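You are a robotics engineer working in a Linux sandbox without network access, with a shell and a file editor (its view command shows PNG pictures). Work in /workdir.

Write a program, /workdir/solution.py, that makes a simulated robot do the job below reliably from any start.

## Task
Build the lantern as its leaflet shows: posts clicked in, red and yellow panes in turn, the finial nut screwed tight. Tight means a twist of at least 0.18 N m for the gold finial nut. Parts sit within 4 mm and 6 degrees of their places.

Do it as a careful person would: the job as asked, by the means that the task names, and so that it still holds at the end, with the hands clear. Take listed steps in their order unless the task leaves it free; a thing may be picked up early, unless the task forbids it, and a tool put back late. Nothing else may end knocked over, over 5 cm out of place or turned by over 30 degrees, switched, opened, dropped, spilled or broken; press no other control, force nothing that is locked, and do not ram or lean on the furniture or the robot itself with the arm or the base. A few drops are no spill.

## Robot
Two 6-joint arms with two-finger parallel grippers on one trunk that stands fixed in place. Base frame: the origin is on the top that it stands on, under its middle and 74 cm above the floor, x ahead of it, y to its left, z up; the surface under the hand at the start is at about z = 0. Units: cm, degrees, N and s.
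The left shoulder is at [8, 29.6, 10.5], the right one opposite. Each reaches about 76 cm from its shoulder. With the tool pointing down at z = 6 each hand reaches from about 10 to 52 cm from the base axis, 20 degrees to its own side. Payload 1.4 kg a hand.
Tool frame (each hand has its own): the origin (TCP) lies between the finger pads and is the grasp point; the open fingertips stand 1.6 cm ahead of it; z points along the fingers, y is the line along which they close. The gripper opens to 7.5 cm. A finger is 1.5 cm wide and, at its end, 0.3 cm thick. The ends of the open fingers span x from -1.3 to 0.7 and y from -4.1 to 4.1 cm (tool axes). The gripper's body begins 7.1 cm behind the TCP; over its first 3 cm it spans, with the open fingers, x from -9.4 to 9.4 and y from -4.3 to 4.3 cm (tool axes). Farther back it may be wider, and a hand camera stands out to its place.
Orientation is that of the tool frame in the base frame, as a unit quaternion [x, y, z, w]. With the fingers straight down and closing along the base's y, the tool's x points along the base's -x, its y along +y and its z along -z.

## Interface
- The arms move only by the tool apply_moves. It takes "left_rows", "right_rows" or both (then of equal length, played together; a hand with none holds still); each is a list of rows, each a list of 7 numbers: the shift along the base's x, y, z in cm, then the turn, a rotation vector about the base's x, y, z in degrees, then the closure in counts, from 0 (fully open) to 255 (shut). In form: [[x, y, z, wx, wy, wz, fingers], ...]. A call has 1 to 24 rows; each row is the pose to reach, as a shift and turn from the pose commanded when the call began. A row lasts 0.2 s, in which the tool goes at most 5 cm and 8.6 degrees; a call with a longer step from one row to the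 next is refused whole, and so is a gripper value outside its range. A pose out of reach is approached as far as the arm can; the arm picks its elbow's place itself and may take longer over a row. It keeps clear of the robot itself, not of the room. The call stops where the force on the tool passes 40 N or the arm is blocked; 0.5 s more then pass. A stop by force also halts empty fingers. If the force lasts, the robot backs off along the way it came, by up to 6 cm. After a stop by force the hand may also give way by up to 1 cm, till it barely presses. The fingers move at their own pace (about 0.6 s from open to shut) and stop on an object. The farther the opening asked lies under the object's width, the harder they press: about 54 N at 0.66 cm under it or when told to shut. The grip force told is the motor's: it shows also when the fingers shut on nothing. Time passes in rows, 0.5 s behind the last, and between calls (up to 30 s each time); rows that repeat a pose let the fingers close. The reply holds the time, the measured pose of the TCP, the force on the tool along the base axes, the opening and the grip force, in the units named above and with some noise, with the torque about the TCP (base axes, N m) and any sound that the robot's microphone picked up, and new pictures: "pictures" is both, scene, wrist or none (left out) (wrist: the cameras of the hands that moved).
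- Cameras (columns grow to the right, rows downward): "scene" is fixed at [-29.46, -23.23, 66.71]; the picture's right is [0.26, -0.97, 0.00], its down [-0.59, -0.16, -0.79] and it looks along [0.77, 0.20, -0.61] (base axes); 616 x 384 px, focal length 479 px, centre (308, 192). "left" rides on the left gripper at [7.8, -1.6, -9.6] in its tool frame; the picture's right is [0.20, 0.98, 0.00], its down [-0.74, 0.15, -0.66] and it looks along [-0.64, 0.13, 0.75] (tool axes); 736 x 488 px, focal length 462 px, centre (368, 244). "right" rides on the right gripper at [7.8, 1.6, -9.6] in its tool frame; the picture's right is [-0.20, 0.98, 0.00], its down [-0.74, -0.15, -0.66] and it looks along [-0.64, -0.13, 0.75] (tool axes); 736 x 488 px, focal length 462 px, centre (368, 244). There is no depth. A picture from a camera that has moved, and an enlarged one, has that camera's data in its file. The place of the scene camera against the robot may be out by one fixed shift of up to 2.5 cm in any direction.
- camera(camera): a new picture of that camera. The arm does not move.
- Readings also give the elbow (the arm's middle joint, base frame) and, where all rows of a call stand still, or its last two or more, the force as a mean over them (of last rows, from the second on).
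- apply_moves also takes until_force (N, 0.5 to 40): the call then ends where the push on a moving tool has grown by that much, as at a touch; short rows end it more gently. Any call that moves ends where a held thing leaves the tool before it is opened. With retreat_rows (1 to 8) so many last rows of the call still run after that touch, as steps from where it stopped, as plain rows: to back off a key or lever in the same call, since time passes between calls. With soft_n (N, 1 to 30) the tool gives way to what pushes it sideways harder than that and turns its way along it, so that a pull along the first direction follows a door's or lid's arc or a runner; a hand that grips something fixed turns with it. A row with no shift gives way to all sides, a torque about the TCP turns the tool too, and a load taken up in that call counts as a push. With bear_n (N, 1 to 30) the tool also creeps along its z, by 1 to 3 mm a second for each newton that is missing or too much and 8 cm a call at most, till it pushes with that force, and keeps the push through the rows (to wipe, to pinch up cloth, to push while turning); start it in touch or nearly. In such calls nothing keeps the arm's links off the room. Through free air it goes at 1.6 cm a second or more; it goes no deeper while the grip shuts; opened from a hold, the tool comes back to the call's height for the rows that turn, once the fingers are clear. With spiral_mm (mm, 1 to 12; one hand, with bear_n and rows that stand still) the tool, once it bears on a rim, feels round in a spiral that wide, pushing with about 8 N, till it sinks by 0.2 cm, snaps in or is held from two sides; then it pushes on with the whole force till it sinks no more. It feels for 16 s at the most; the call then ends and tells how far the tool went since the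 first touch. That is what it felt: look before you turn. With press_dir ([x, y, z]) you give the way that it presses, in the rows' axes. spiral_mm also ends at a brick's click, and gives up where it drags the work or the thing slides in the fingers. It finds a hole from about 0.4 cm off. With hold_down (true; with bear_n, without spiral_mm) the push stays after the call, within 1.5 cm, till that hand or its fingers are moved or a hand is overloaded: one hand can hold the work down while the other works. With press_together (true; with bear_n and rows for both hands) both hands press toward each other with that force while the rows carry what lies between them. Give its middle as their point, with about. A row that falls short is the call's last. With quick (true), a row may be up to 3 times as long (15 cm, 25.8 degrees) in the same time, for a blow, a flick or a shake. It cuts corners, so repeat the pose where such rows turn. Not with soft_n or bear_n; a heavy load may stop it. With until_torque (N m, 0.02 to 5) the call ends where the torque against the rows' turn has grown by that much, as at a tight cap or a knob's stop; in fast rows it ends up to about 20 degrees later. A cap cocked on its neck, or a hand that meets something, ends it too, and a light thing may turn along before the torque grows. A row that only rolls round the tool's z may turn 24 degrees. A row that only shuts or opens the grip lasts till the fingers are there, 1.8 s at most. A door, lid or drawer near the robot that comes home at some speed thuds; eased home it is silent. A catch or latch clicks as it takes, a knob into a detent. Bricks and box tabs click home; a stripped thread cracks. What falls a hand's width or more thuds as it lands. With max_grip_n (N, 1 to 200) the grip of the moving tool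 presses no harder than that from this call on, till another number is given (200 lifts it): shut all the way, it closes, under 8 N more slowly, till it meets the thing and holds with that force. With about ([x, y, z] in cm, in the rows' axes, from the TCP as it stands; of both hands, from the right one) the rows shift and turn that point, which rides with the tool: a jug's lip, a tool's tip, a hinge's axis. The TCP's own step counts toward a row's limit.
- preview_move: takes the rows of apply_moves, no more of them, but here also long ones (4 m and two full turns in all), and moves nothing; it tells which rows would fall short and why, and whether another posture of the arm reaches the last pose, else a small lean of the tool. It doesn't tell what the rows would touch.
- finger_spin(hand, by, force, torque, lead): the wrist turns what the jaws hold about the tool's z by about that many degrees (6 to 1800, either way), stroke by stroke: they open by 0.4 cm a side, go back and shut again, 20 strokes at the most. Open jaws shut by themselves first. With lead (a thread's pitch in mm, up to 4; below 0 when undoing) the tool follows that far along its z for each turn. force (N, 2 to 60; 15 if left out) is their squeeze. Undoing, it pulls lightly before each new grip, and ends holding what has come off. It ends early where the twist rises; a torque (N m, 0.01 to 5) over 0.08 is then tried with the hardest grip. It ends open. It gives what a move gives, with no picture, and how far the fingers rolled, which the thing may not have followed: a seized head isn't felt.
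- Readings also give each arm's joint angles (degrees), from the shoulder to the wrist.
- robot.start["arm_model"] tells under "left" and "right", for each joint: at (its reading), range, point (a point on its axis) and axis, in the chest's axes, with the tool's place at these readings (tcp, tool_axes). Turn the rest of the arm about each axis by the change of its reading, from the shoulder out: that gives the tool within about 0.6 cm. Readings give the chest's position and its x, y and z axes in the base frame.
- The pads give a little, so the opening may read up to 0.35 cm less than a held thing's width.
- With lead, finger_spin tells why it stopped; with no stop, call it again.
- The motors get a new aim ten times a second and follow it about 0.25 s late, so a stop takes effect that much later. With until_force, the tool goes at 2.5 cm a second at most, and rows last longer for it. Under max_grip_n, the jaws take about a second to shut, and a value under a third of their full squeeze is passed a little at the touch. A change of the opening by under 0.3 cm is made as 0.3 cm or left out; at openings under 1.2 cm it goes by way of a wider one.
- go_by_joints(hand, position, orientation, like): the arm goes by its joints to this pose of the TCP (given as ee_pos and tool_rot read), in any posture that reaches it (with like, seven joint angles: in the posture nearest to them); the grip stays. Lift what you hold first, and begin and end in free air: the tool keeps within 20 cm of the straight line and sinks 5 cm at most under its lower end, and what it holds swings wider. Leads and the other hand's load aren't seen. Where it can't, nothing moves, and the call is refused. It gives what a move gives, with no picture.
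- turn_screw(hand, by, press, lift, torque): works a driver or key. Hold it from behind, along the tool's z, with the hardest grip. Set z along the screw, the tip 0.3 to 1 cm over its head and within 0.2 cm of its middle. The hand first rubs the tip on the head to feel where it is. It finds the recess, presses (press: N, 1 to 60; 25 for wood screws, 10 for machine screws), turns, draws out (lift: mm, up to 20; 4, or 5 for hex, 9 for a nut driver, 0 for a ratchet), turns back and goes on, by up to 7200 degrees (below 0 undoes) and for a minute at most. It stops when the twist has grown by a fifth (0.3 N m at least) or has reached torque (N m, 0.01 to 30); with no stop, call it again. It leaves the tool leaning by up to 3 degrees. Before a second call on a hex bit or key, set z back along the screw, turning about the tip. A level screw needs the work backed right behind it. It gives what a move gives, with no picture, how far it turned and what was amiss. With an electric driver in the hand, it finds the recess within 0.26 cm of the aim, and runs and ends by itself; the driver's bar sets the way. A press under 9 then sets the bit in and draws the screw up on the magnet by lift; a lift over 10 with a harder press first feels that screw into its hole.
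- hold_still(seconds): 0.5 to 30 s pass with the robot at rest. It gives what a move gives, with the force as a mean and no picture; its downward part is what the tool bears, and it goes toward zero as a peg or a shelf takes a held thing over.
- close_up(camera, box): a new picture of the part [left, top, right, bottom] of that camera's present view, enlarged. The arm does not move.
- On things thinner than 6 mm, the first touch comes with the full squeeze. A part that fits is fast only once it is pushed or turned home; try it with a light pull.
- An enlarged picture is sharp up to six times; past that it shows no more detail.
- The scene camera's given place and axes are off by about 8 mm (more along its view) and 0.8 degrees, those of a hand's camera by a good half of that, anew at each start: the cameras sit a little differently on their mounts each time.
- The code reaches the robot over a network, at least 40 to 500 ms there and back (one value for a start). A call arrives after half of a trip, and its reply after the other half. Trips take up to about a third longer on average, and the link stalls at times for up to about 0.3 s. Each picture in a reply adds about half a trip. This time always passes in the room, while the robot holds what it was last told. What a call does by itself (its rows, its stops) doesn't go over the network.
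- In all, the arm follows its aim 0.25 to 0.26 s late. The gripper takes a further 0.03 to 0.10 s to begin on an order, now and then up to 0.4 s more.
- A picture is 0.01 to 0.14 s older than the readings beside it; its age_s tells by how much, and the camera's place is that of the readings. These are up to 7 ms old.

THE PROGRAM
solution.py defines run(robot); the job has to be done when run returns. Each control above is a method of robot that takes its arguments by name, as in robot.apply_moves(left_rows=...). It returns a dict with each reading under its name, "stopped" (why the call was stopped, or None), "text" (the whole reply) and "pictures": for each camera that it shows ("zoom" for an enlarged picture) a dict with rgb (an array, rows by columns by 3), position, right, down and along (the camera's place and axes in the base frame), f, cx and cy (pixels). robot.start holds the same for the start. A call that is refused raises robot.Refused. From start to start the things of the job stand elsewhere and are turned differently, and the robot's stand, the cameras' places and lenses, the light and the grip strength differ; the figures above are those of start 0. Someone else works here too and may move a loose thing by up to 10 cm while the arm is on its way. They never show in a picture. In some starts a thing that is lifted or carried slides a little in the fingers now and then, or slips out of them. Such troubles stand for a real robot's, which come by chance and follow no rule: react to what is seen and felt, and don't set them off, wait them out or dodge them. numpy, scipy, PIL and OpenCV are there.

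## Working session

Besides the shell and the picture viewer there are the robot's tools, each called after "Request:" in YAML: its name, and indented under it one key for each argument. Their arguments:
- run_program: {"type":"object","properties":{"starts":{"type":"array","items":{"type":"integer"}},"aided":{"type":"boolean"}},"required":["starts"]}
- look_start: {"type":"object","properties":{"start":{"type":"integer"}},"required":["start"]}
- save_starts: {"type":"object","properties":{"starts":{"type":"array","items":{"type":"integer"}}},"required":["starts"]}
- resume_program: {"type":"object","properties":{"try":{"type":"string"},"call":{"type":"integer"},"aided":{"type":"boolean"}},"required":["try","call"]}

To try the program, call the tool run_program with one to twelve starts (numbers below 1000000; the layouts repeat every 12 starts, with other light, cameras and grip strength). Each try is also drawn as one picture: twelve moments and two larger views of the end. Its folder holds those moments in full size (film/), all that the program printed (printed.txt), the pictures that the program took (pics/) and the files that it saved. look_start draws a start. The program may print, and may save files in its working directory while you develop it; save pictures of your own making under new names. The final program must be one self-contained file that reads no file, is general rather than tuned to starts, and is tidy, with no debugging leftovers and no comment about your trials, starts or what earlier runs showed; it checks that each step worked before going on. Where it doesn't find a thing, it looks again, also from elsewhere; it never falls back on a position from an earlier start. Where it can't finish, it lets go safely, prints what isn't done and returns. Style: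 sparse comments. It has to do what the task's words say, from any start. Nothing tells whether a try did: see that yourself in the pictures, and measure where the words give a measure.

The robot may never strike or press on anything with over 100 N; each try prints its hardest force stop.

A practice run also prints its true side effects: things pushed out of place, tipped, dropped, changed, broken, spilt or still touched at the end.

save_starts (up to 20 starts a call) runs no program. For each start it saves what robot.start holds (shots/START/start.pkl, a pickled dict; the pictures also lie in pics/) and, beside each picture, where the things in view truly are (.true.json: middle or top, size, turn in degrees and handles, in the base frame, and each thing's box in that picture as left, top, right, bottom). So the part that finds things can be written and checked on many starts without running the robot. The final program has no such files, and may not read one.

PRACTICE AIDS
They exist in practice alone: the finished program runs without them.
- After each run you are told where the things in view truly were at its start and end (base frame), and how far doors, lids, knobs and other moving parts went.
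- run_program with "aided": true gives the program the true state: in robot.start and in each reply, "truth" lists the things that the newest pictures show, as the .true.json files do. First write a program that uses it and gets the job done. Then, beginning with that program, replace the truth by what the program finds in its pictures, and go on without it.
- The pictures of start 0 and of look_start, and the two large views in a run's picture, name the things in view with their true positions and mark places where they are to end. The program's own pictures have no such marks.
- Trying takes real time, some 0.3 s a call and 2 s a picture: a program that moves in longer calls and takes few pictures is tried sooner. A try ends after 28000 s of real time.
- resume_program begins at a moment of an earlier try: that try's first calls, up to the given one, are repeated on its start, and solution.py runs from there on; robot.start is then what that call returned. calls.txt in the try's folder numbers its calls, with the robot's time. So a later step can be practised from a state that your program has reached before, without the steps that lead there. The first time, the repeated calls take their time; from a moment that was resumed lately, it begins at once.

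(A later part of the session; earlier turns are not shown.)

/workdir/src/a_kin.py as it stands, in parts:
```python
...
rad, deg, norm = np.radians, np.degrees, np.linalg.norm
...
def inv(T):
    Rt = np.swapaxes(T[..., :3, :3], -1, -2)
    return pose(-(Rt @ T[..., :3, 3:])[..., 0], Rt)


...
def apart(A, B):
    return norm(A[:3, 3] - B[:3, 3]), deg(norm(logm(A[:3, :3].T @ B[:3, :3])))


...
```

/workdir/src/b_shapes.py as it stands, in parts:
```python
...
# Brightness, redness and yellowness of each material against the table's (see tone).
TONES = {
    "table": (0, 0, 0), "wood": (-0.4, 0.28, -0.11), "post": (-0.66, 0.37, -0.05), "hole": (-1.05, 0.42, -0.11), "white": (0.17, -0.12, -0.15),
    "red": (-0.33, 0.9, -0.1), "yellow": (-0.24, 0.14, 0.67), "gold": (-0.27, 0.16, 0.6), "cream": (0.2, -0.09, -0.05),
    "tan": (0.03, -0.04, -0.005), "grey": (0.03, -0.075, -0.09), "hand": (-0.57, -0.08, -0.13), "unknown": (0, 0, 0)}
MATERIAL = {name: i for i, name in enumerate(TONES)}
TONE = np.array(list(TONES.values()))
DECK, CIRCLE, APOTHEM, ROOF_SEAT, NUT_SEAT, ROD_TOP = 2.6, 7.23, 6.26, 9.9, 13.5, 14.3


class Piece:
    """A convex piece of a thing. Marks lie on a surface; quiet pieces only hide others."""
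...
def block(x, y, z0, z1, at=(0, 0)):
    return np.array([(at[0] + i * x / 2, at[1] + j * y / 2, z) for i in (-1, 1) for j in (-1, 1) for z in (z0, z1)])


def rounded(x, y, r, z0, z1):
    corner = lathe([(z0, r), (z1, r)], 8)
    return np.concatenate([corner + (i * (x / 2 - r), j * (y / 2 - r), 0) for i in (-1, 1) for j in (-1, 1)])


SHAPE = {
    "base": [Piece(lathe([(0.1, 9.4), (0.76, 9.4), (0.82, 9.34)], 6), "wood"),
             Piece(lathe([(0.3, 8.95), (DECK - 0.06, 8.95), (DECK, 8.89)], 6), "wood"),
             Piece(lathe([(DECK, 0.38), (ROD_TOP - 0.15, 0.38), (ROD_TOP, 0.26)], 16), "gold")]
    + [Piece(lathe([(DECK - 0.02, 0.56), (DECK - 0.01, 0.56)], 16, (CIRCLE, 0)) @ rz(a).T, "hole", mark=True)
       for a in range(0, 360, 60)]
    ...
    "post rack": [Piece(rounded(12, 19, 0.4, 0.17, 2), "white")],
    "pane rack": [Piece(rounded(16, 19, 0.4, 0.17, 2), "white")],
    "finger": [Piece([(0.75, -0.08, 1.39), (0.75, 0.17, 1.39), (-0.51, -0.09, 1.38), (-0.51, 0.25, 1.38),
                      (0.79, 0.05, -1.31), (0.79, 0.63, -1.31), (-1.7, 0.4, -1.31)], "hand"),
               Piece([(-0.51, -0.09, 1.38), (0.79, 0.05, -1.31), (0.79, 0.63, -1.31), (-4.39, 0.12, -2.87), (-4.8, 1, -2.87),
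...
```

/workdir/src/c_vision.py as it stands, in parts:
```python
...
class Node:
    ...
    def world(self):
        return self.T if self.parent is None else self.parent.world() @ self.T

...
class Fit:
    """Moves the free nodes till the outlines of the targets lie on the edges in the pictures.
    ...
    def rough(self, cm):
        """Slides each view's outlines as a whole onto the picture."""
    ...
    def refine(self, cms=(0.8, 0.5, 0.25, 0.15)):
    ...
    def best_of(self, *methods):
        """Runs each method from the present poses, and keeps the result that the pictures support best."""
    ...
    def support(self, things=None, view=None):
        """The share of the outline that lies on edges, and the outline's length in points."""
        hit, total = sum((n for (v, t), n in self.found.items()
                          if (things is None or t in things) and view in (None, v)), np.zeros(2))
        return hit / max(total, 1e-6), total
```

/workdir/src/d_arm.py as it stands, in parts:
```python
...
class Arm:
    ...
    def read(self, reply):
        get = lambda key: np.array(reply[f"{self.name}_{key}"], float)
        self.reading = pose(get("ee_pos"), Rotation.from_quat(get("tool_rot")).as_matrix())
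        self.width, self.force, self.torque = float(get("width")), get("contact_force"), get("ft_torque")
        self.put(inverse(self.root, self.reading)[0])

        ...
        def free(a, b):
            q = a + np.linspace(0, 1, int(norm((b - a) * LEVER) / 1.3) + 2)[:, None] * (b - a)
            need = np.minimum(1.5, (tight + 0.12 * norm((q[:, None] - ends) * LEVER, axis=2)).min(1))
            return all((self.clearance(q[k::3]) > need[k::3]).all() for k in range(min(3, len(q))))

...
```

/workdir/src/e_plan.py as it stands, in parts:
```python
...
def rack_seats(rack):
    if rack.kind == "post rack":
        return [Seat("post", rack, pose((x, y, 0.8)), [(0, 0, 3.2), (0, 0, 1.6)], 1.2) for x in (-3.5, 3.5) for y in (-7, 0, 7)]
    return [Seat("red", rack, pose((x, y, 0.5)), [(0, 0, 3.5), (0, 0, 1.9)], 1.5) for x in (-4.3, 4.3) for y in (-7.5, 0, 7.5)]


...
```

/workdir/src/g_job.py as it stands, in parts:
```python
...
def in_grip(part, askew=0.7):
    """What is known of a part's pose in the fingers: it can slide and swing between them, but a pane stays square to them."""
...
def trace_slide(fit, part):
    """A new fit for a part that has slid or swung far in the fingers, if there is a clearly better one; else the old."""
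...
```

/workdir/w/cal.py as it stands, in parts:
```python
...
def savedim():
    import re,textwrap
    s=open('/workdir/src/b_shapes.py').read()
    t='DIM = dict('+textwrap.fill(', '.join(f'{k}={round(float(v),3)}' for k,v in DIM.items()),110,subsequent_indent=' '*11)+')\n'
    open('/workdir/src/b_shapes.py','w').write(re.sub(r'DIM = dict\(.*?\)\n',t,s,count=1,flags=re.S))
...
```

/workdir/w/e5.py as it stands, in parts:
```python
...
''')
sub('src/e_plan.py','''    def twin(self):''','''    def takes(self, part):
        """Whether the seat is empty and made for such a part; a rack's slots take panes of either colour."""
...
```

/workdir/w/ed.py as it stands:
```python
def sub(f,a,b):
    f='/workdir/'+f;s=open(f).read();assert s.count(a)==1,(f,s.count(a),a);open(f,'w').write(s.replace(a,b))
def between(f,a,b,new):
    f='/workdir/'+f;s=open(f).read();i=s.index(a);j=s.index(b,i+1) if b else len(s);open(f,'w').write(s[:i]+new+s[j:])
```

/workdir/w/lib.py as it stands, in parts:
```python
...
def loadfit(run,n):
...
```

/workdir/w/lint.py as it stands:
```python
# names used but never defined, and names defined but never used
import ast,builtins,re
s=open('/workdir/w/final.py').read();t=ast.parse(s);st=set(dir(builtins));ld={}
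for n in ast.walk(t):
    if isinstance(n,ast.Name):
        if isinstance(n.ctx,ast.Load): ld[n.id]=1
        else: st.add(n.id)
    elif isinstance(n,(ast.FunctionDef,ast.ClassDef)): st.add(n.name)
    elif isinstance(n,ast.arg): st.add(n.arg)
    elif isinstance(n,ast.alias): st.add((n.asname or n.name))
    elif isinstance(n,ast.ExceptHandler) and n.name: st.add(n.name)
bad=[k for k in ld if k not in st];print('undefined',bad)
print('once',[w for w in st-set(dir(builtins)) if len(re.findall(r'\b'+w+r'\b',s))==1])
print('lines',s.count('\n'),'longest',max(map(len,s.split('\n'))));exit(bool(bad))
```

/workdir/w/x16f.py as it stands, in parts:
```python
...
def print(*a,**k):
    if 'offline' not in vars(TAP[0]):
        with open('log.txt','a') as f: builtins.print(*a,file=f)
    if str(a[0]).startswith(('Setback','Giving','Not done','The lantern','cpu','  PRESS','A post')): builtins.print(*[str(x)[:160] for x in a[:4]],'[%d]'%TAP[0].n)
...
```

View /tmp/m.png

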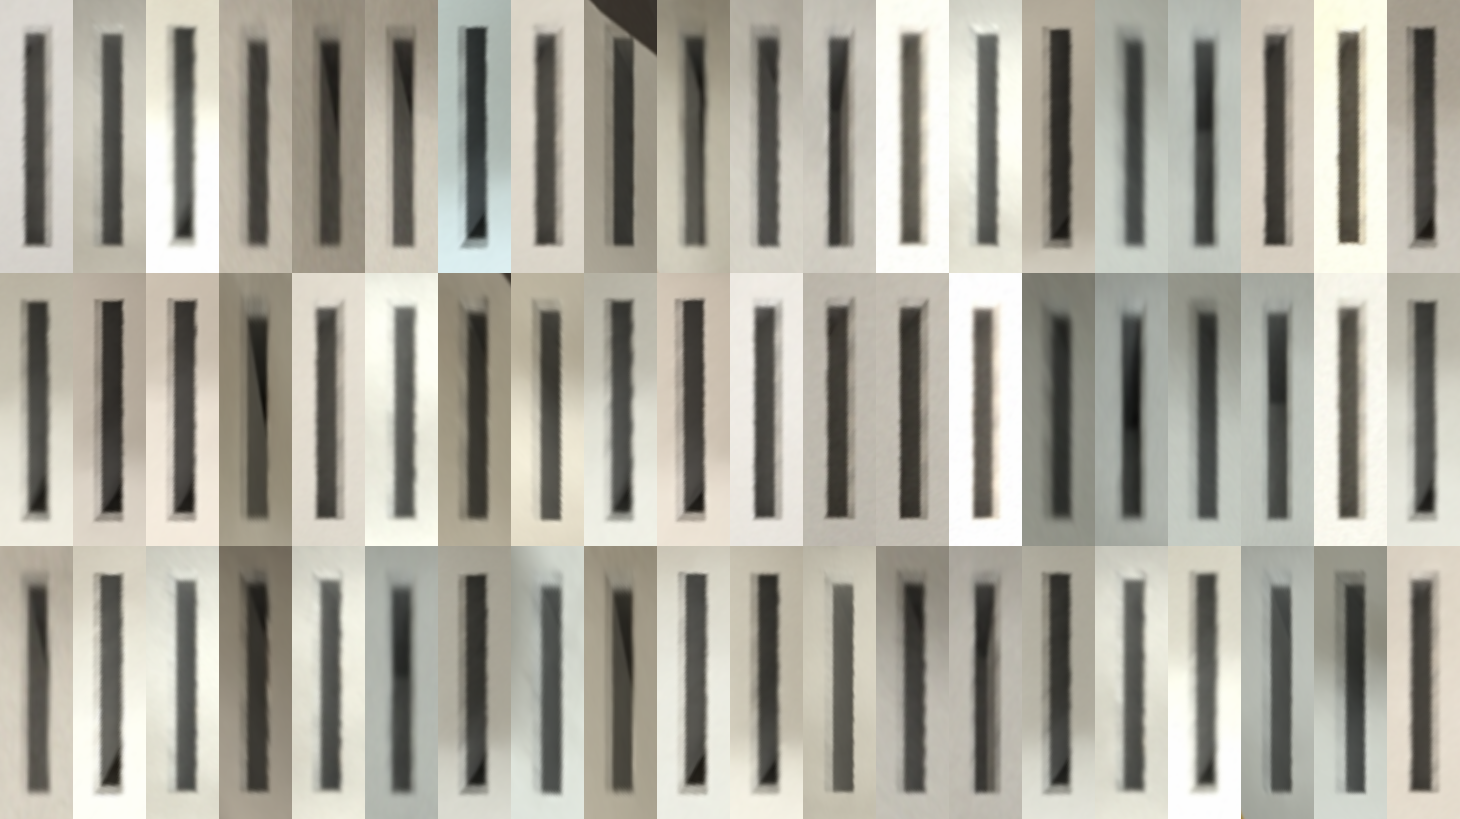

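```bash
cd /workdir && python3 - <<'EOF'
import sys
sys.path.insert(0,'w')
from ed import *
between('src/b_shapes.py','TONES = {','MATERIAL =','''TONES = {
    "table": (0, 0, 0), "wood": (-0.4, 0.28, -0.11), "post": (-0.66, 0.37, -0.05), "hole": (-1.05, 0.42, -0.11),
    "white": (0.17, -0.12, -0.15), "shade": (-0.3, -0.12, -0.15), "red": (-0.33, 0.9, -0.1), "yellow": (-0.24, 0.14, 0.67),
    "gold": (-0.27, 0.16, 0.6), "cream": (0.2, -0.09, -0.05), "tan": (0.03, -0.04, -0.005), "grey": (0.03, -0.075, -0.09),
    "hand": (-0.57, -0.08, -0.13), "unknown": (0, 0, 0)}
''')
sub('src/b_shapes.py','''    "pane rack": [Piece(rounded(16, 19, 0.4, 0.17, 2), "white")],
''','''    "pane rack": [Piece(rounded(16, 19, 0.4, 0.17, 2), "white")]
    + [Piece(block(5.28, 0.51, 1.89, 1.9, at), "shade", mark=True) for at in RACK_SLOTS],
''')
sub('src/b_shapes.py','''ROD_TOP = 2.6, 7.23, 6.26, 9.9, 13.5, 14.3
''','''ROD_TOP = 2.6, 7.23, 6.26, 9.9, 13.5, 14.3
RACK_SLOTS = list(product((-4.3, 4.3), (-7.5, 0, 7.5)))
''')
sub('src/e_plan.py','1.5) for x in (-4.3, 4.3) for y in (-7.5, 0, 7.5)]','1.5) for x, y in RACK_SLOTS]')
EOF
cat > w/t87.py <<'EOF'
import sys,time
sys.path.insert(0,'w')
exec(open('w/lib.py').read())
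FULL=SHAPE['pane rack']
for l in open(sys.argv[1]):
    run,n=l.split()[:2];n=int(n);R=[]
    for m in (FULL[:1],FULL):
        SHAPE['pane rack']=m
        fit,_=loadfit(run,n);rack=[t for t in fit.looks[0][1] if t.kind=='pane rack'][0]
        held=[t for t in fit.looks[0][1] if t.parent is not None and t.parent.kind=='palm'];hand=fit.looks[0][0].camera.parent
        for h in held: fit.free[h]=in_grip(h)
        cm=1.2 if fit.free[hand][1][0,0]<8 else 0.8 if fit.free[hand][1][0,0]<15 else 0.5
        fam=[t for t in fit.looks[0][1] if t not in held]
        coarse=Fit([(v,fam) for v,_ in fit.looks[:2]],fit.free,fit.things)
        fit.best_of(lambda: fit.refine([c for c in (1.2, 0.8, 0.5) if c <= cm] + [0.25, 0.15]),lambda: coarse.rough(1.5 * cm) and fit.refine())
        for h in held:
            if fit.support([h])[0]<0.9: fit=trace_slide(fit,h)
        near=min((t for t in fam if t is not rack),key=lambda t:norm(t.place-hand.place),default=rack)
        R.append((fit.support([rack]),fit.support(held or fam),inv(rack.world())@held[0].world() if held else inv(near.world())@hand.T))
    print(run[5:],n,len(fit.looks),'held' if held else 'free',cm,'rack %.2f %d > %.2f %d'%(*R[0][0],*R[1][0]),'part %.2f > %.2f'%(R[0][1][0],R[1][1][0]),'diff %.2f %.1f'%apart(R[0][2],R[1][2]),(R[1][2]-R[0][2])[:3,3].round(2),flush=True)
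EOF
split -n l/2 /tmp/rk.txt /tmp/mR_; (python3 w/t87.py /tmp/mR_aa > /tmp/o1.txt 2>&1 & python3 w/t87.py /tmp/mR_ab > /tmp/o2.txt 2>&1; wait); cat /tmp/o1.txt /tmp/o2.txt > /tmp/oR.txt; wc -l /tmp/oR.txt; for k in held free; do grep $k /tmp/oR.txt | awk '{a+=$7;b+=$10;c+=$8;d+=$11;e+=$13;f+=$15;g+=$17;n++}END{print n,a/n,b/n,c/n,d/n,e/n,f/n,g/n}'; done; sort -k10,10n /tmp/oR.txt | head -12; echo; sort -k17,17nr /tmp/oR.txt | head -40
```

```text
466 /tmp/oR.txt
115 0.968696 0.949391 193.861 376.078 0.973826 0.981913 0.0497391
351 0.990741 0.894672 76.8291 151.031 0.980712 0.941197 0.0214245
056_start360 601 1 free 1.2 rack 0.00 0 > 0.00 0 part 1.00 > 1.00 diff 0.00 0.0 [0. 0. 0.]
056_start360 604 1 free 0.5 rack 0.00 0 > 0.00 0 part 1.00 > 1.00 diff 0.00 0.0 [0. 0. 0.]
056_start359 325 1 free 0.5 rack 1.00 45 > 0.75 93 part 0.99 > 0.93 diff 0.03 0.1 [-0.03 -0.    0.01]
057_start358 612 1 free 0.5 rack 1.00 98 > 0.75 215 part 0.97 > 0.86 diff 0.02 0.0 [-0.01  0.    0.02]
056_start362 401 1 free 0.5 rack 1.00 63 > 0.76 107 part 0.93 > 0.84 diff 0.06 0.0 [-0.04  0.01  0.04]
057_start358 850 3 held 0.5 rack 0.88 133 > 0.76 235 part 0.98 > 0.99 diff 0.07 0.2 [-0.   -0.07 -0.01]
056_start365 409 1 free 0.5 rack 1.00 69 > 0.77 122 part 0.95 > 0.87 diff 0.08 0.1 [-0.04  0.01  0.06]
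052_start353 359 1 free 0.5 rack 1.00 64 > 0.78 147 part 0.98 > 0.90 diff 0.01 0.0 [-0.01  0.    0.01]
056_start360 322 1 free 0.5 rack 1.00 45 > 0.78 86 part 0.99 > 0.94 diff 0.03 0.0 [-0.03 -0.    0.01]
057_start358 947 3 held 0.5 rack 0.82 113 > 0.78 150 part 0.99 > 0.99 diff 0.05 0.1 [ 0.01 -0.05 -0.01]
057_start364 392 1 free 0.5 rack 1.00 70 > 0.78 145 part 0.98 > 0.89 diff 0.04 0.0 [-0.03  0.    0.02]
052_start350 401 1 free 1.2 rack 1.00 63 > 0.79 109 part 0.98 > 0.88 diff 0.02 0.0 [-0.    0.    0.02]

057_start358 1004 3 held 0.5 rack 0.83 89 > 0.92 123 part 0.94 > 0.99 diff 0.42 0.2 [-0.18 -0.28  0.26]
056_start358 757 2 free 0.8 rack 1.00 60 > 0.95 100 part 0.96 > 0.96 diff 0.32 2.8 [ 0.31 -0.04  0.03]
057_start358 855 3 held 0.5 rack 0.89 134 > 0.96 244 part 0.99 > 1.00 diff 0.25 0.1 [-0.01 -0.25 -0.02]
057_start358 888 3 held 0.5 rack 0.87 127 > 0.92 221 part 0.97 > 0.98 diff 0.25 0.1 [ 0.01 -0.25 -0.02]
057_start358 910 3 held 0.5 rack 0.86 118 > 0.86 176 part 0.98 > 0.98 diff 0.25 0.0 [-0.   -0.25 -0.01]
057_start358 952 3 held 0.5 rack 0.85 105 > 0.91 146 part 0.98 > 0.99 diff 0.25 0.0 [-0.01 -0.25 -0.03]
057_start358 972 3 held 0.5 rack 0.83 92 > 0.92 128 part 0.98 > 1.00 diff 0.25 0.1 [-0.   -0.25 -0.03]
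057_start358 872 3 held 0.5 rack 0.88 130 > 0.88 239 part 0.97 > 0.99 diff 0.24 0.4 [-0.02 -0.24 -0.03]
057_start358 931 3 held 0.5 rack 0.87 113 > 0.84 166 part 0.98 > 0.99 diff 0.24 0.0 [ 0.02 -0.24 -0.01]
057_start358 1009 3 held 0.5 rack 0.82 88 > 0.93 129 part 0.98 > 0.97 diff 0.23 0.1 [ 0.04 -0.23  0.  ]
057_start358 833 3 held 0.5 rack 0.88 135 > 0.95 244 part 0.95 > 0.99 diff 0.23 0.1 [-0.   -0.23 -0.01]
057_start358 986 3 held 0.5 rack 0.81 89 > 0.93 123 part 0.96 > 1.00 diff 0.23 0.1 [ 0.07 -0.22  0.02]
052_start355 423 2 free 0.8 rack 1.00 126 > 0.93 260 part 0.98 > 0.96 diff 0.21 2.1 [-0.01  0.2   0.06]
056_start360 436 2 free 0.8 rack 0.96 87 > 0.98 160 part 0.99 > 0.99 diff 0.19 0.3 [-0.18 -0.03 -0.04]
057_start358 1026 3 held 0.5 rack 0.85 88 > 0.79 102 part 0.96 > 0.95 diff 0.18 0.2 [-0.09 -0.04  0.15]
052_start357 364 1 free 0.5 rack 0.99 70 > 0.79 117 part 0.92 > 0.84 diff 0.17 0.2 [ 0.12 -0.03 -0.12]
052_start357 361 1 free 1.2 rack 0.95 66 > 0.82 104 part 0.89 > 0.84 diff 0.13 0.1 [ 0.07 -0.02 -0.11]
056_start359 445 2 free 0.8 rack 1.00 66 > 0.89 158 part 0.98 > 0.95 diff 0.13 0.1 [-0.13 -0.02  0.01]
056_start363 544 1 free 0.5 rack 1.00 83 > 0.88 173 part 0.96 > 0.91 diff 0.13 0.1 [ 0.08 -0.03 -0.1 ]
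052_start350 404 1 free 0.5 rack 1.00 68 > 0.79 115 part 0.95 > 0.88 diff 0.12 0.1 [ 0.09 -0.02 -0.08]
052_start352 309 1 free 1.2 rack 1.00 54 > 0.85 93 part 0.99 > 0.94 diff 0.11 0.1 [-0.08  0.01  0.07]
057_start358 1129 1 free 0.5 rack 1.00 81 > 0.84 135 part 0.97 > 0.89 diff 0.10 0.1 [ 0.08 -0.01 -0.05]
057_start346 591 1 free 1.2 rack 1.00 73 > 0.93 151 part 0.99 > 0.95 diff 0.09 0.1 [-0.07  0.01  0.06]
057_start367 470 1 free 1.2 rack 1.00 67 > 0.85 113 part 0.97 > 0.88 diff 0.09 0.1 [-0.07  0.01  0.06]
056_start360 417 3 held 0.5 rack 0.93 141 > 0.98 306 part 0.96 > 0.96 diff 0.08 0.3 [ 0.04  0.04 -0.07]
056_start363 541 1 free 1.2 rack 0.99 82 > 0.97 159 part 0.96 > 0.97 diff 0.08 0.1 [ 0.04 -0.01 -0.06]
056_start365 409 1 free 0.5 rack 1.00 69 > 0.77 122 part 0.95 > 0.87 diff 0.08 0.1 [-0.04  0.01  0.06]
057_start358 1068 2 held 1.2 rack 1.00 46 > 1.00 94 part 0.95 > 0.96 diff 0.08 0.6 [-0.03  0.   -0.07]
057_start358 905 3 held 0.5 rack 0.87 123 > 0.89 197 part 0.98 > 0.98 diff 0.08 0.1 [ 0.04 -0.06  0.01]
052_start351 652 1 free 0.5 rack 1.00 82 > 0.86 131 part 0.99 > 0.91 diff 0.07 0.1 [-0.06  0.01  0.03]
056_start359 426 3 held 0.5 rack 0.99 100 > 0.94 271 part 0.97 > 0.98 diff 0.07 0.2 [0.07 0.01 0.01]
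056_start363 361 1 free 1.2 rack 1.00 57 > 0.84 102 part 0.99 > 0.93 diff 0.07 0.1 [-0.05  0.01  0.05]
057_start346 594 1 free 0.5 rack 1.00 78 > 0.90 155 part 0.99 > 0.93 diff 0.07 0.1 [-0.05  0.01  0.04]
057_start358 828 2 held 1.2 rack 1.00 69 > 0.98 154 part 0.98 > 0.99 diff 0.07 0.2 [ 0.   -0.06  0.02]
057_start358 850 3 held 0.5 rack 0.88 133 > 0.76 235 part 0.98 > 0.99 diff 0.07 0.2 [-0.   -0.07 -0.01]
057_start366 562 1 free 0.5 rack 1.00 69 > 0.92 123 part 0.99 > 0.94 diff 0.07 0.1 [ 0.07 -0.01 -0.02]
052_start351 512 1 free 0.5 rack 1.00 63 > 0.82 132 part 0.99 > 0.90 diff 0.06 0.1 [-0.04  0.01  0.04]
052_start352 458 1 free 1.2 rack 1.00 55 > 0.88 66 part 0.97 > 0.92 diff 0.06 0.0 [-0.05  0.01  0.02]
052_start354 533 1 free 1.2 rack 1.00 68 > 0.88 94 part 0.97 > 0.91 diff 0.06 0.0 [-0.05  0.    0.03]
052_start355 586 1 free 0.5 rack 1.00 88 > 0.88 184 part 0.94 > 0.88 diff 0.06 0.1 [ 0.05 -0.01 -0.03]
```

```bash
cd /workdir; wc -l src/*.py; cat w/x.sh; cat w/build.sh
```

```text
   143 src/a_kin.py
    91 src/b_shapes.py
   309 src/c_vision.py
   462 src/d_arm.py
   168 src/e_find.py
   260 src/e_plan.py
   291 src/f_survey.py
   582 src/g_job.py
    11 src/h_run.py
  2317 total
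#!/bin/bash
# build an experiment: src + aids + given files
cd /workdir; cat src/*.py w/aid.py "$@" > solution.py; python3 -m py_compile solution.py
#!/bin/bash
# the final file: the sources without their debugging lines
cd /workdir; cat src/*.py | grep -v '#D$' > w/final.py; python3 -m py_compile w/final.py && python3 w/lint.py && cp w/final.py solution.py
```

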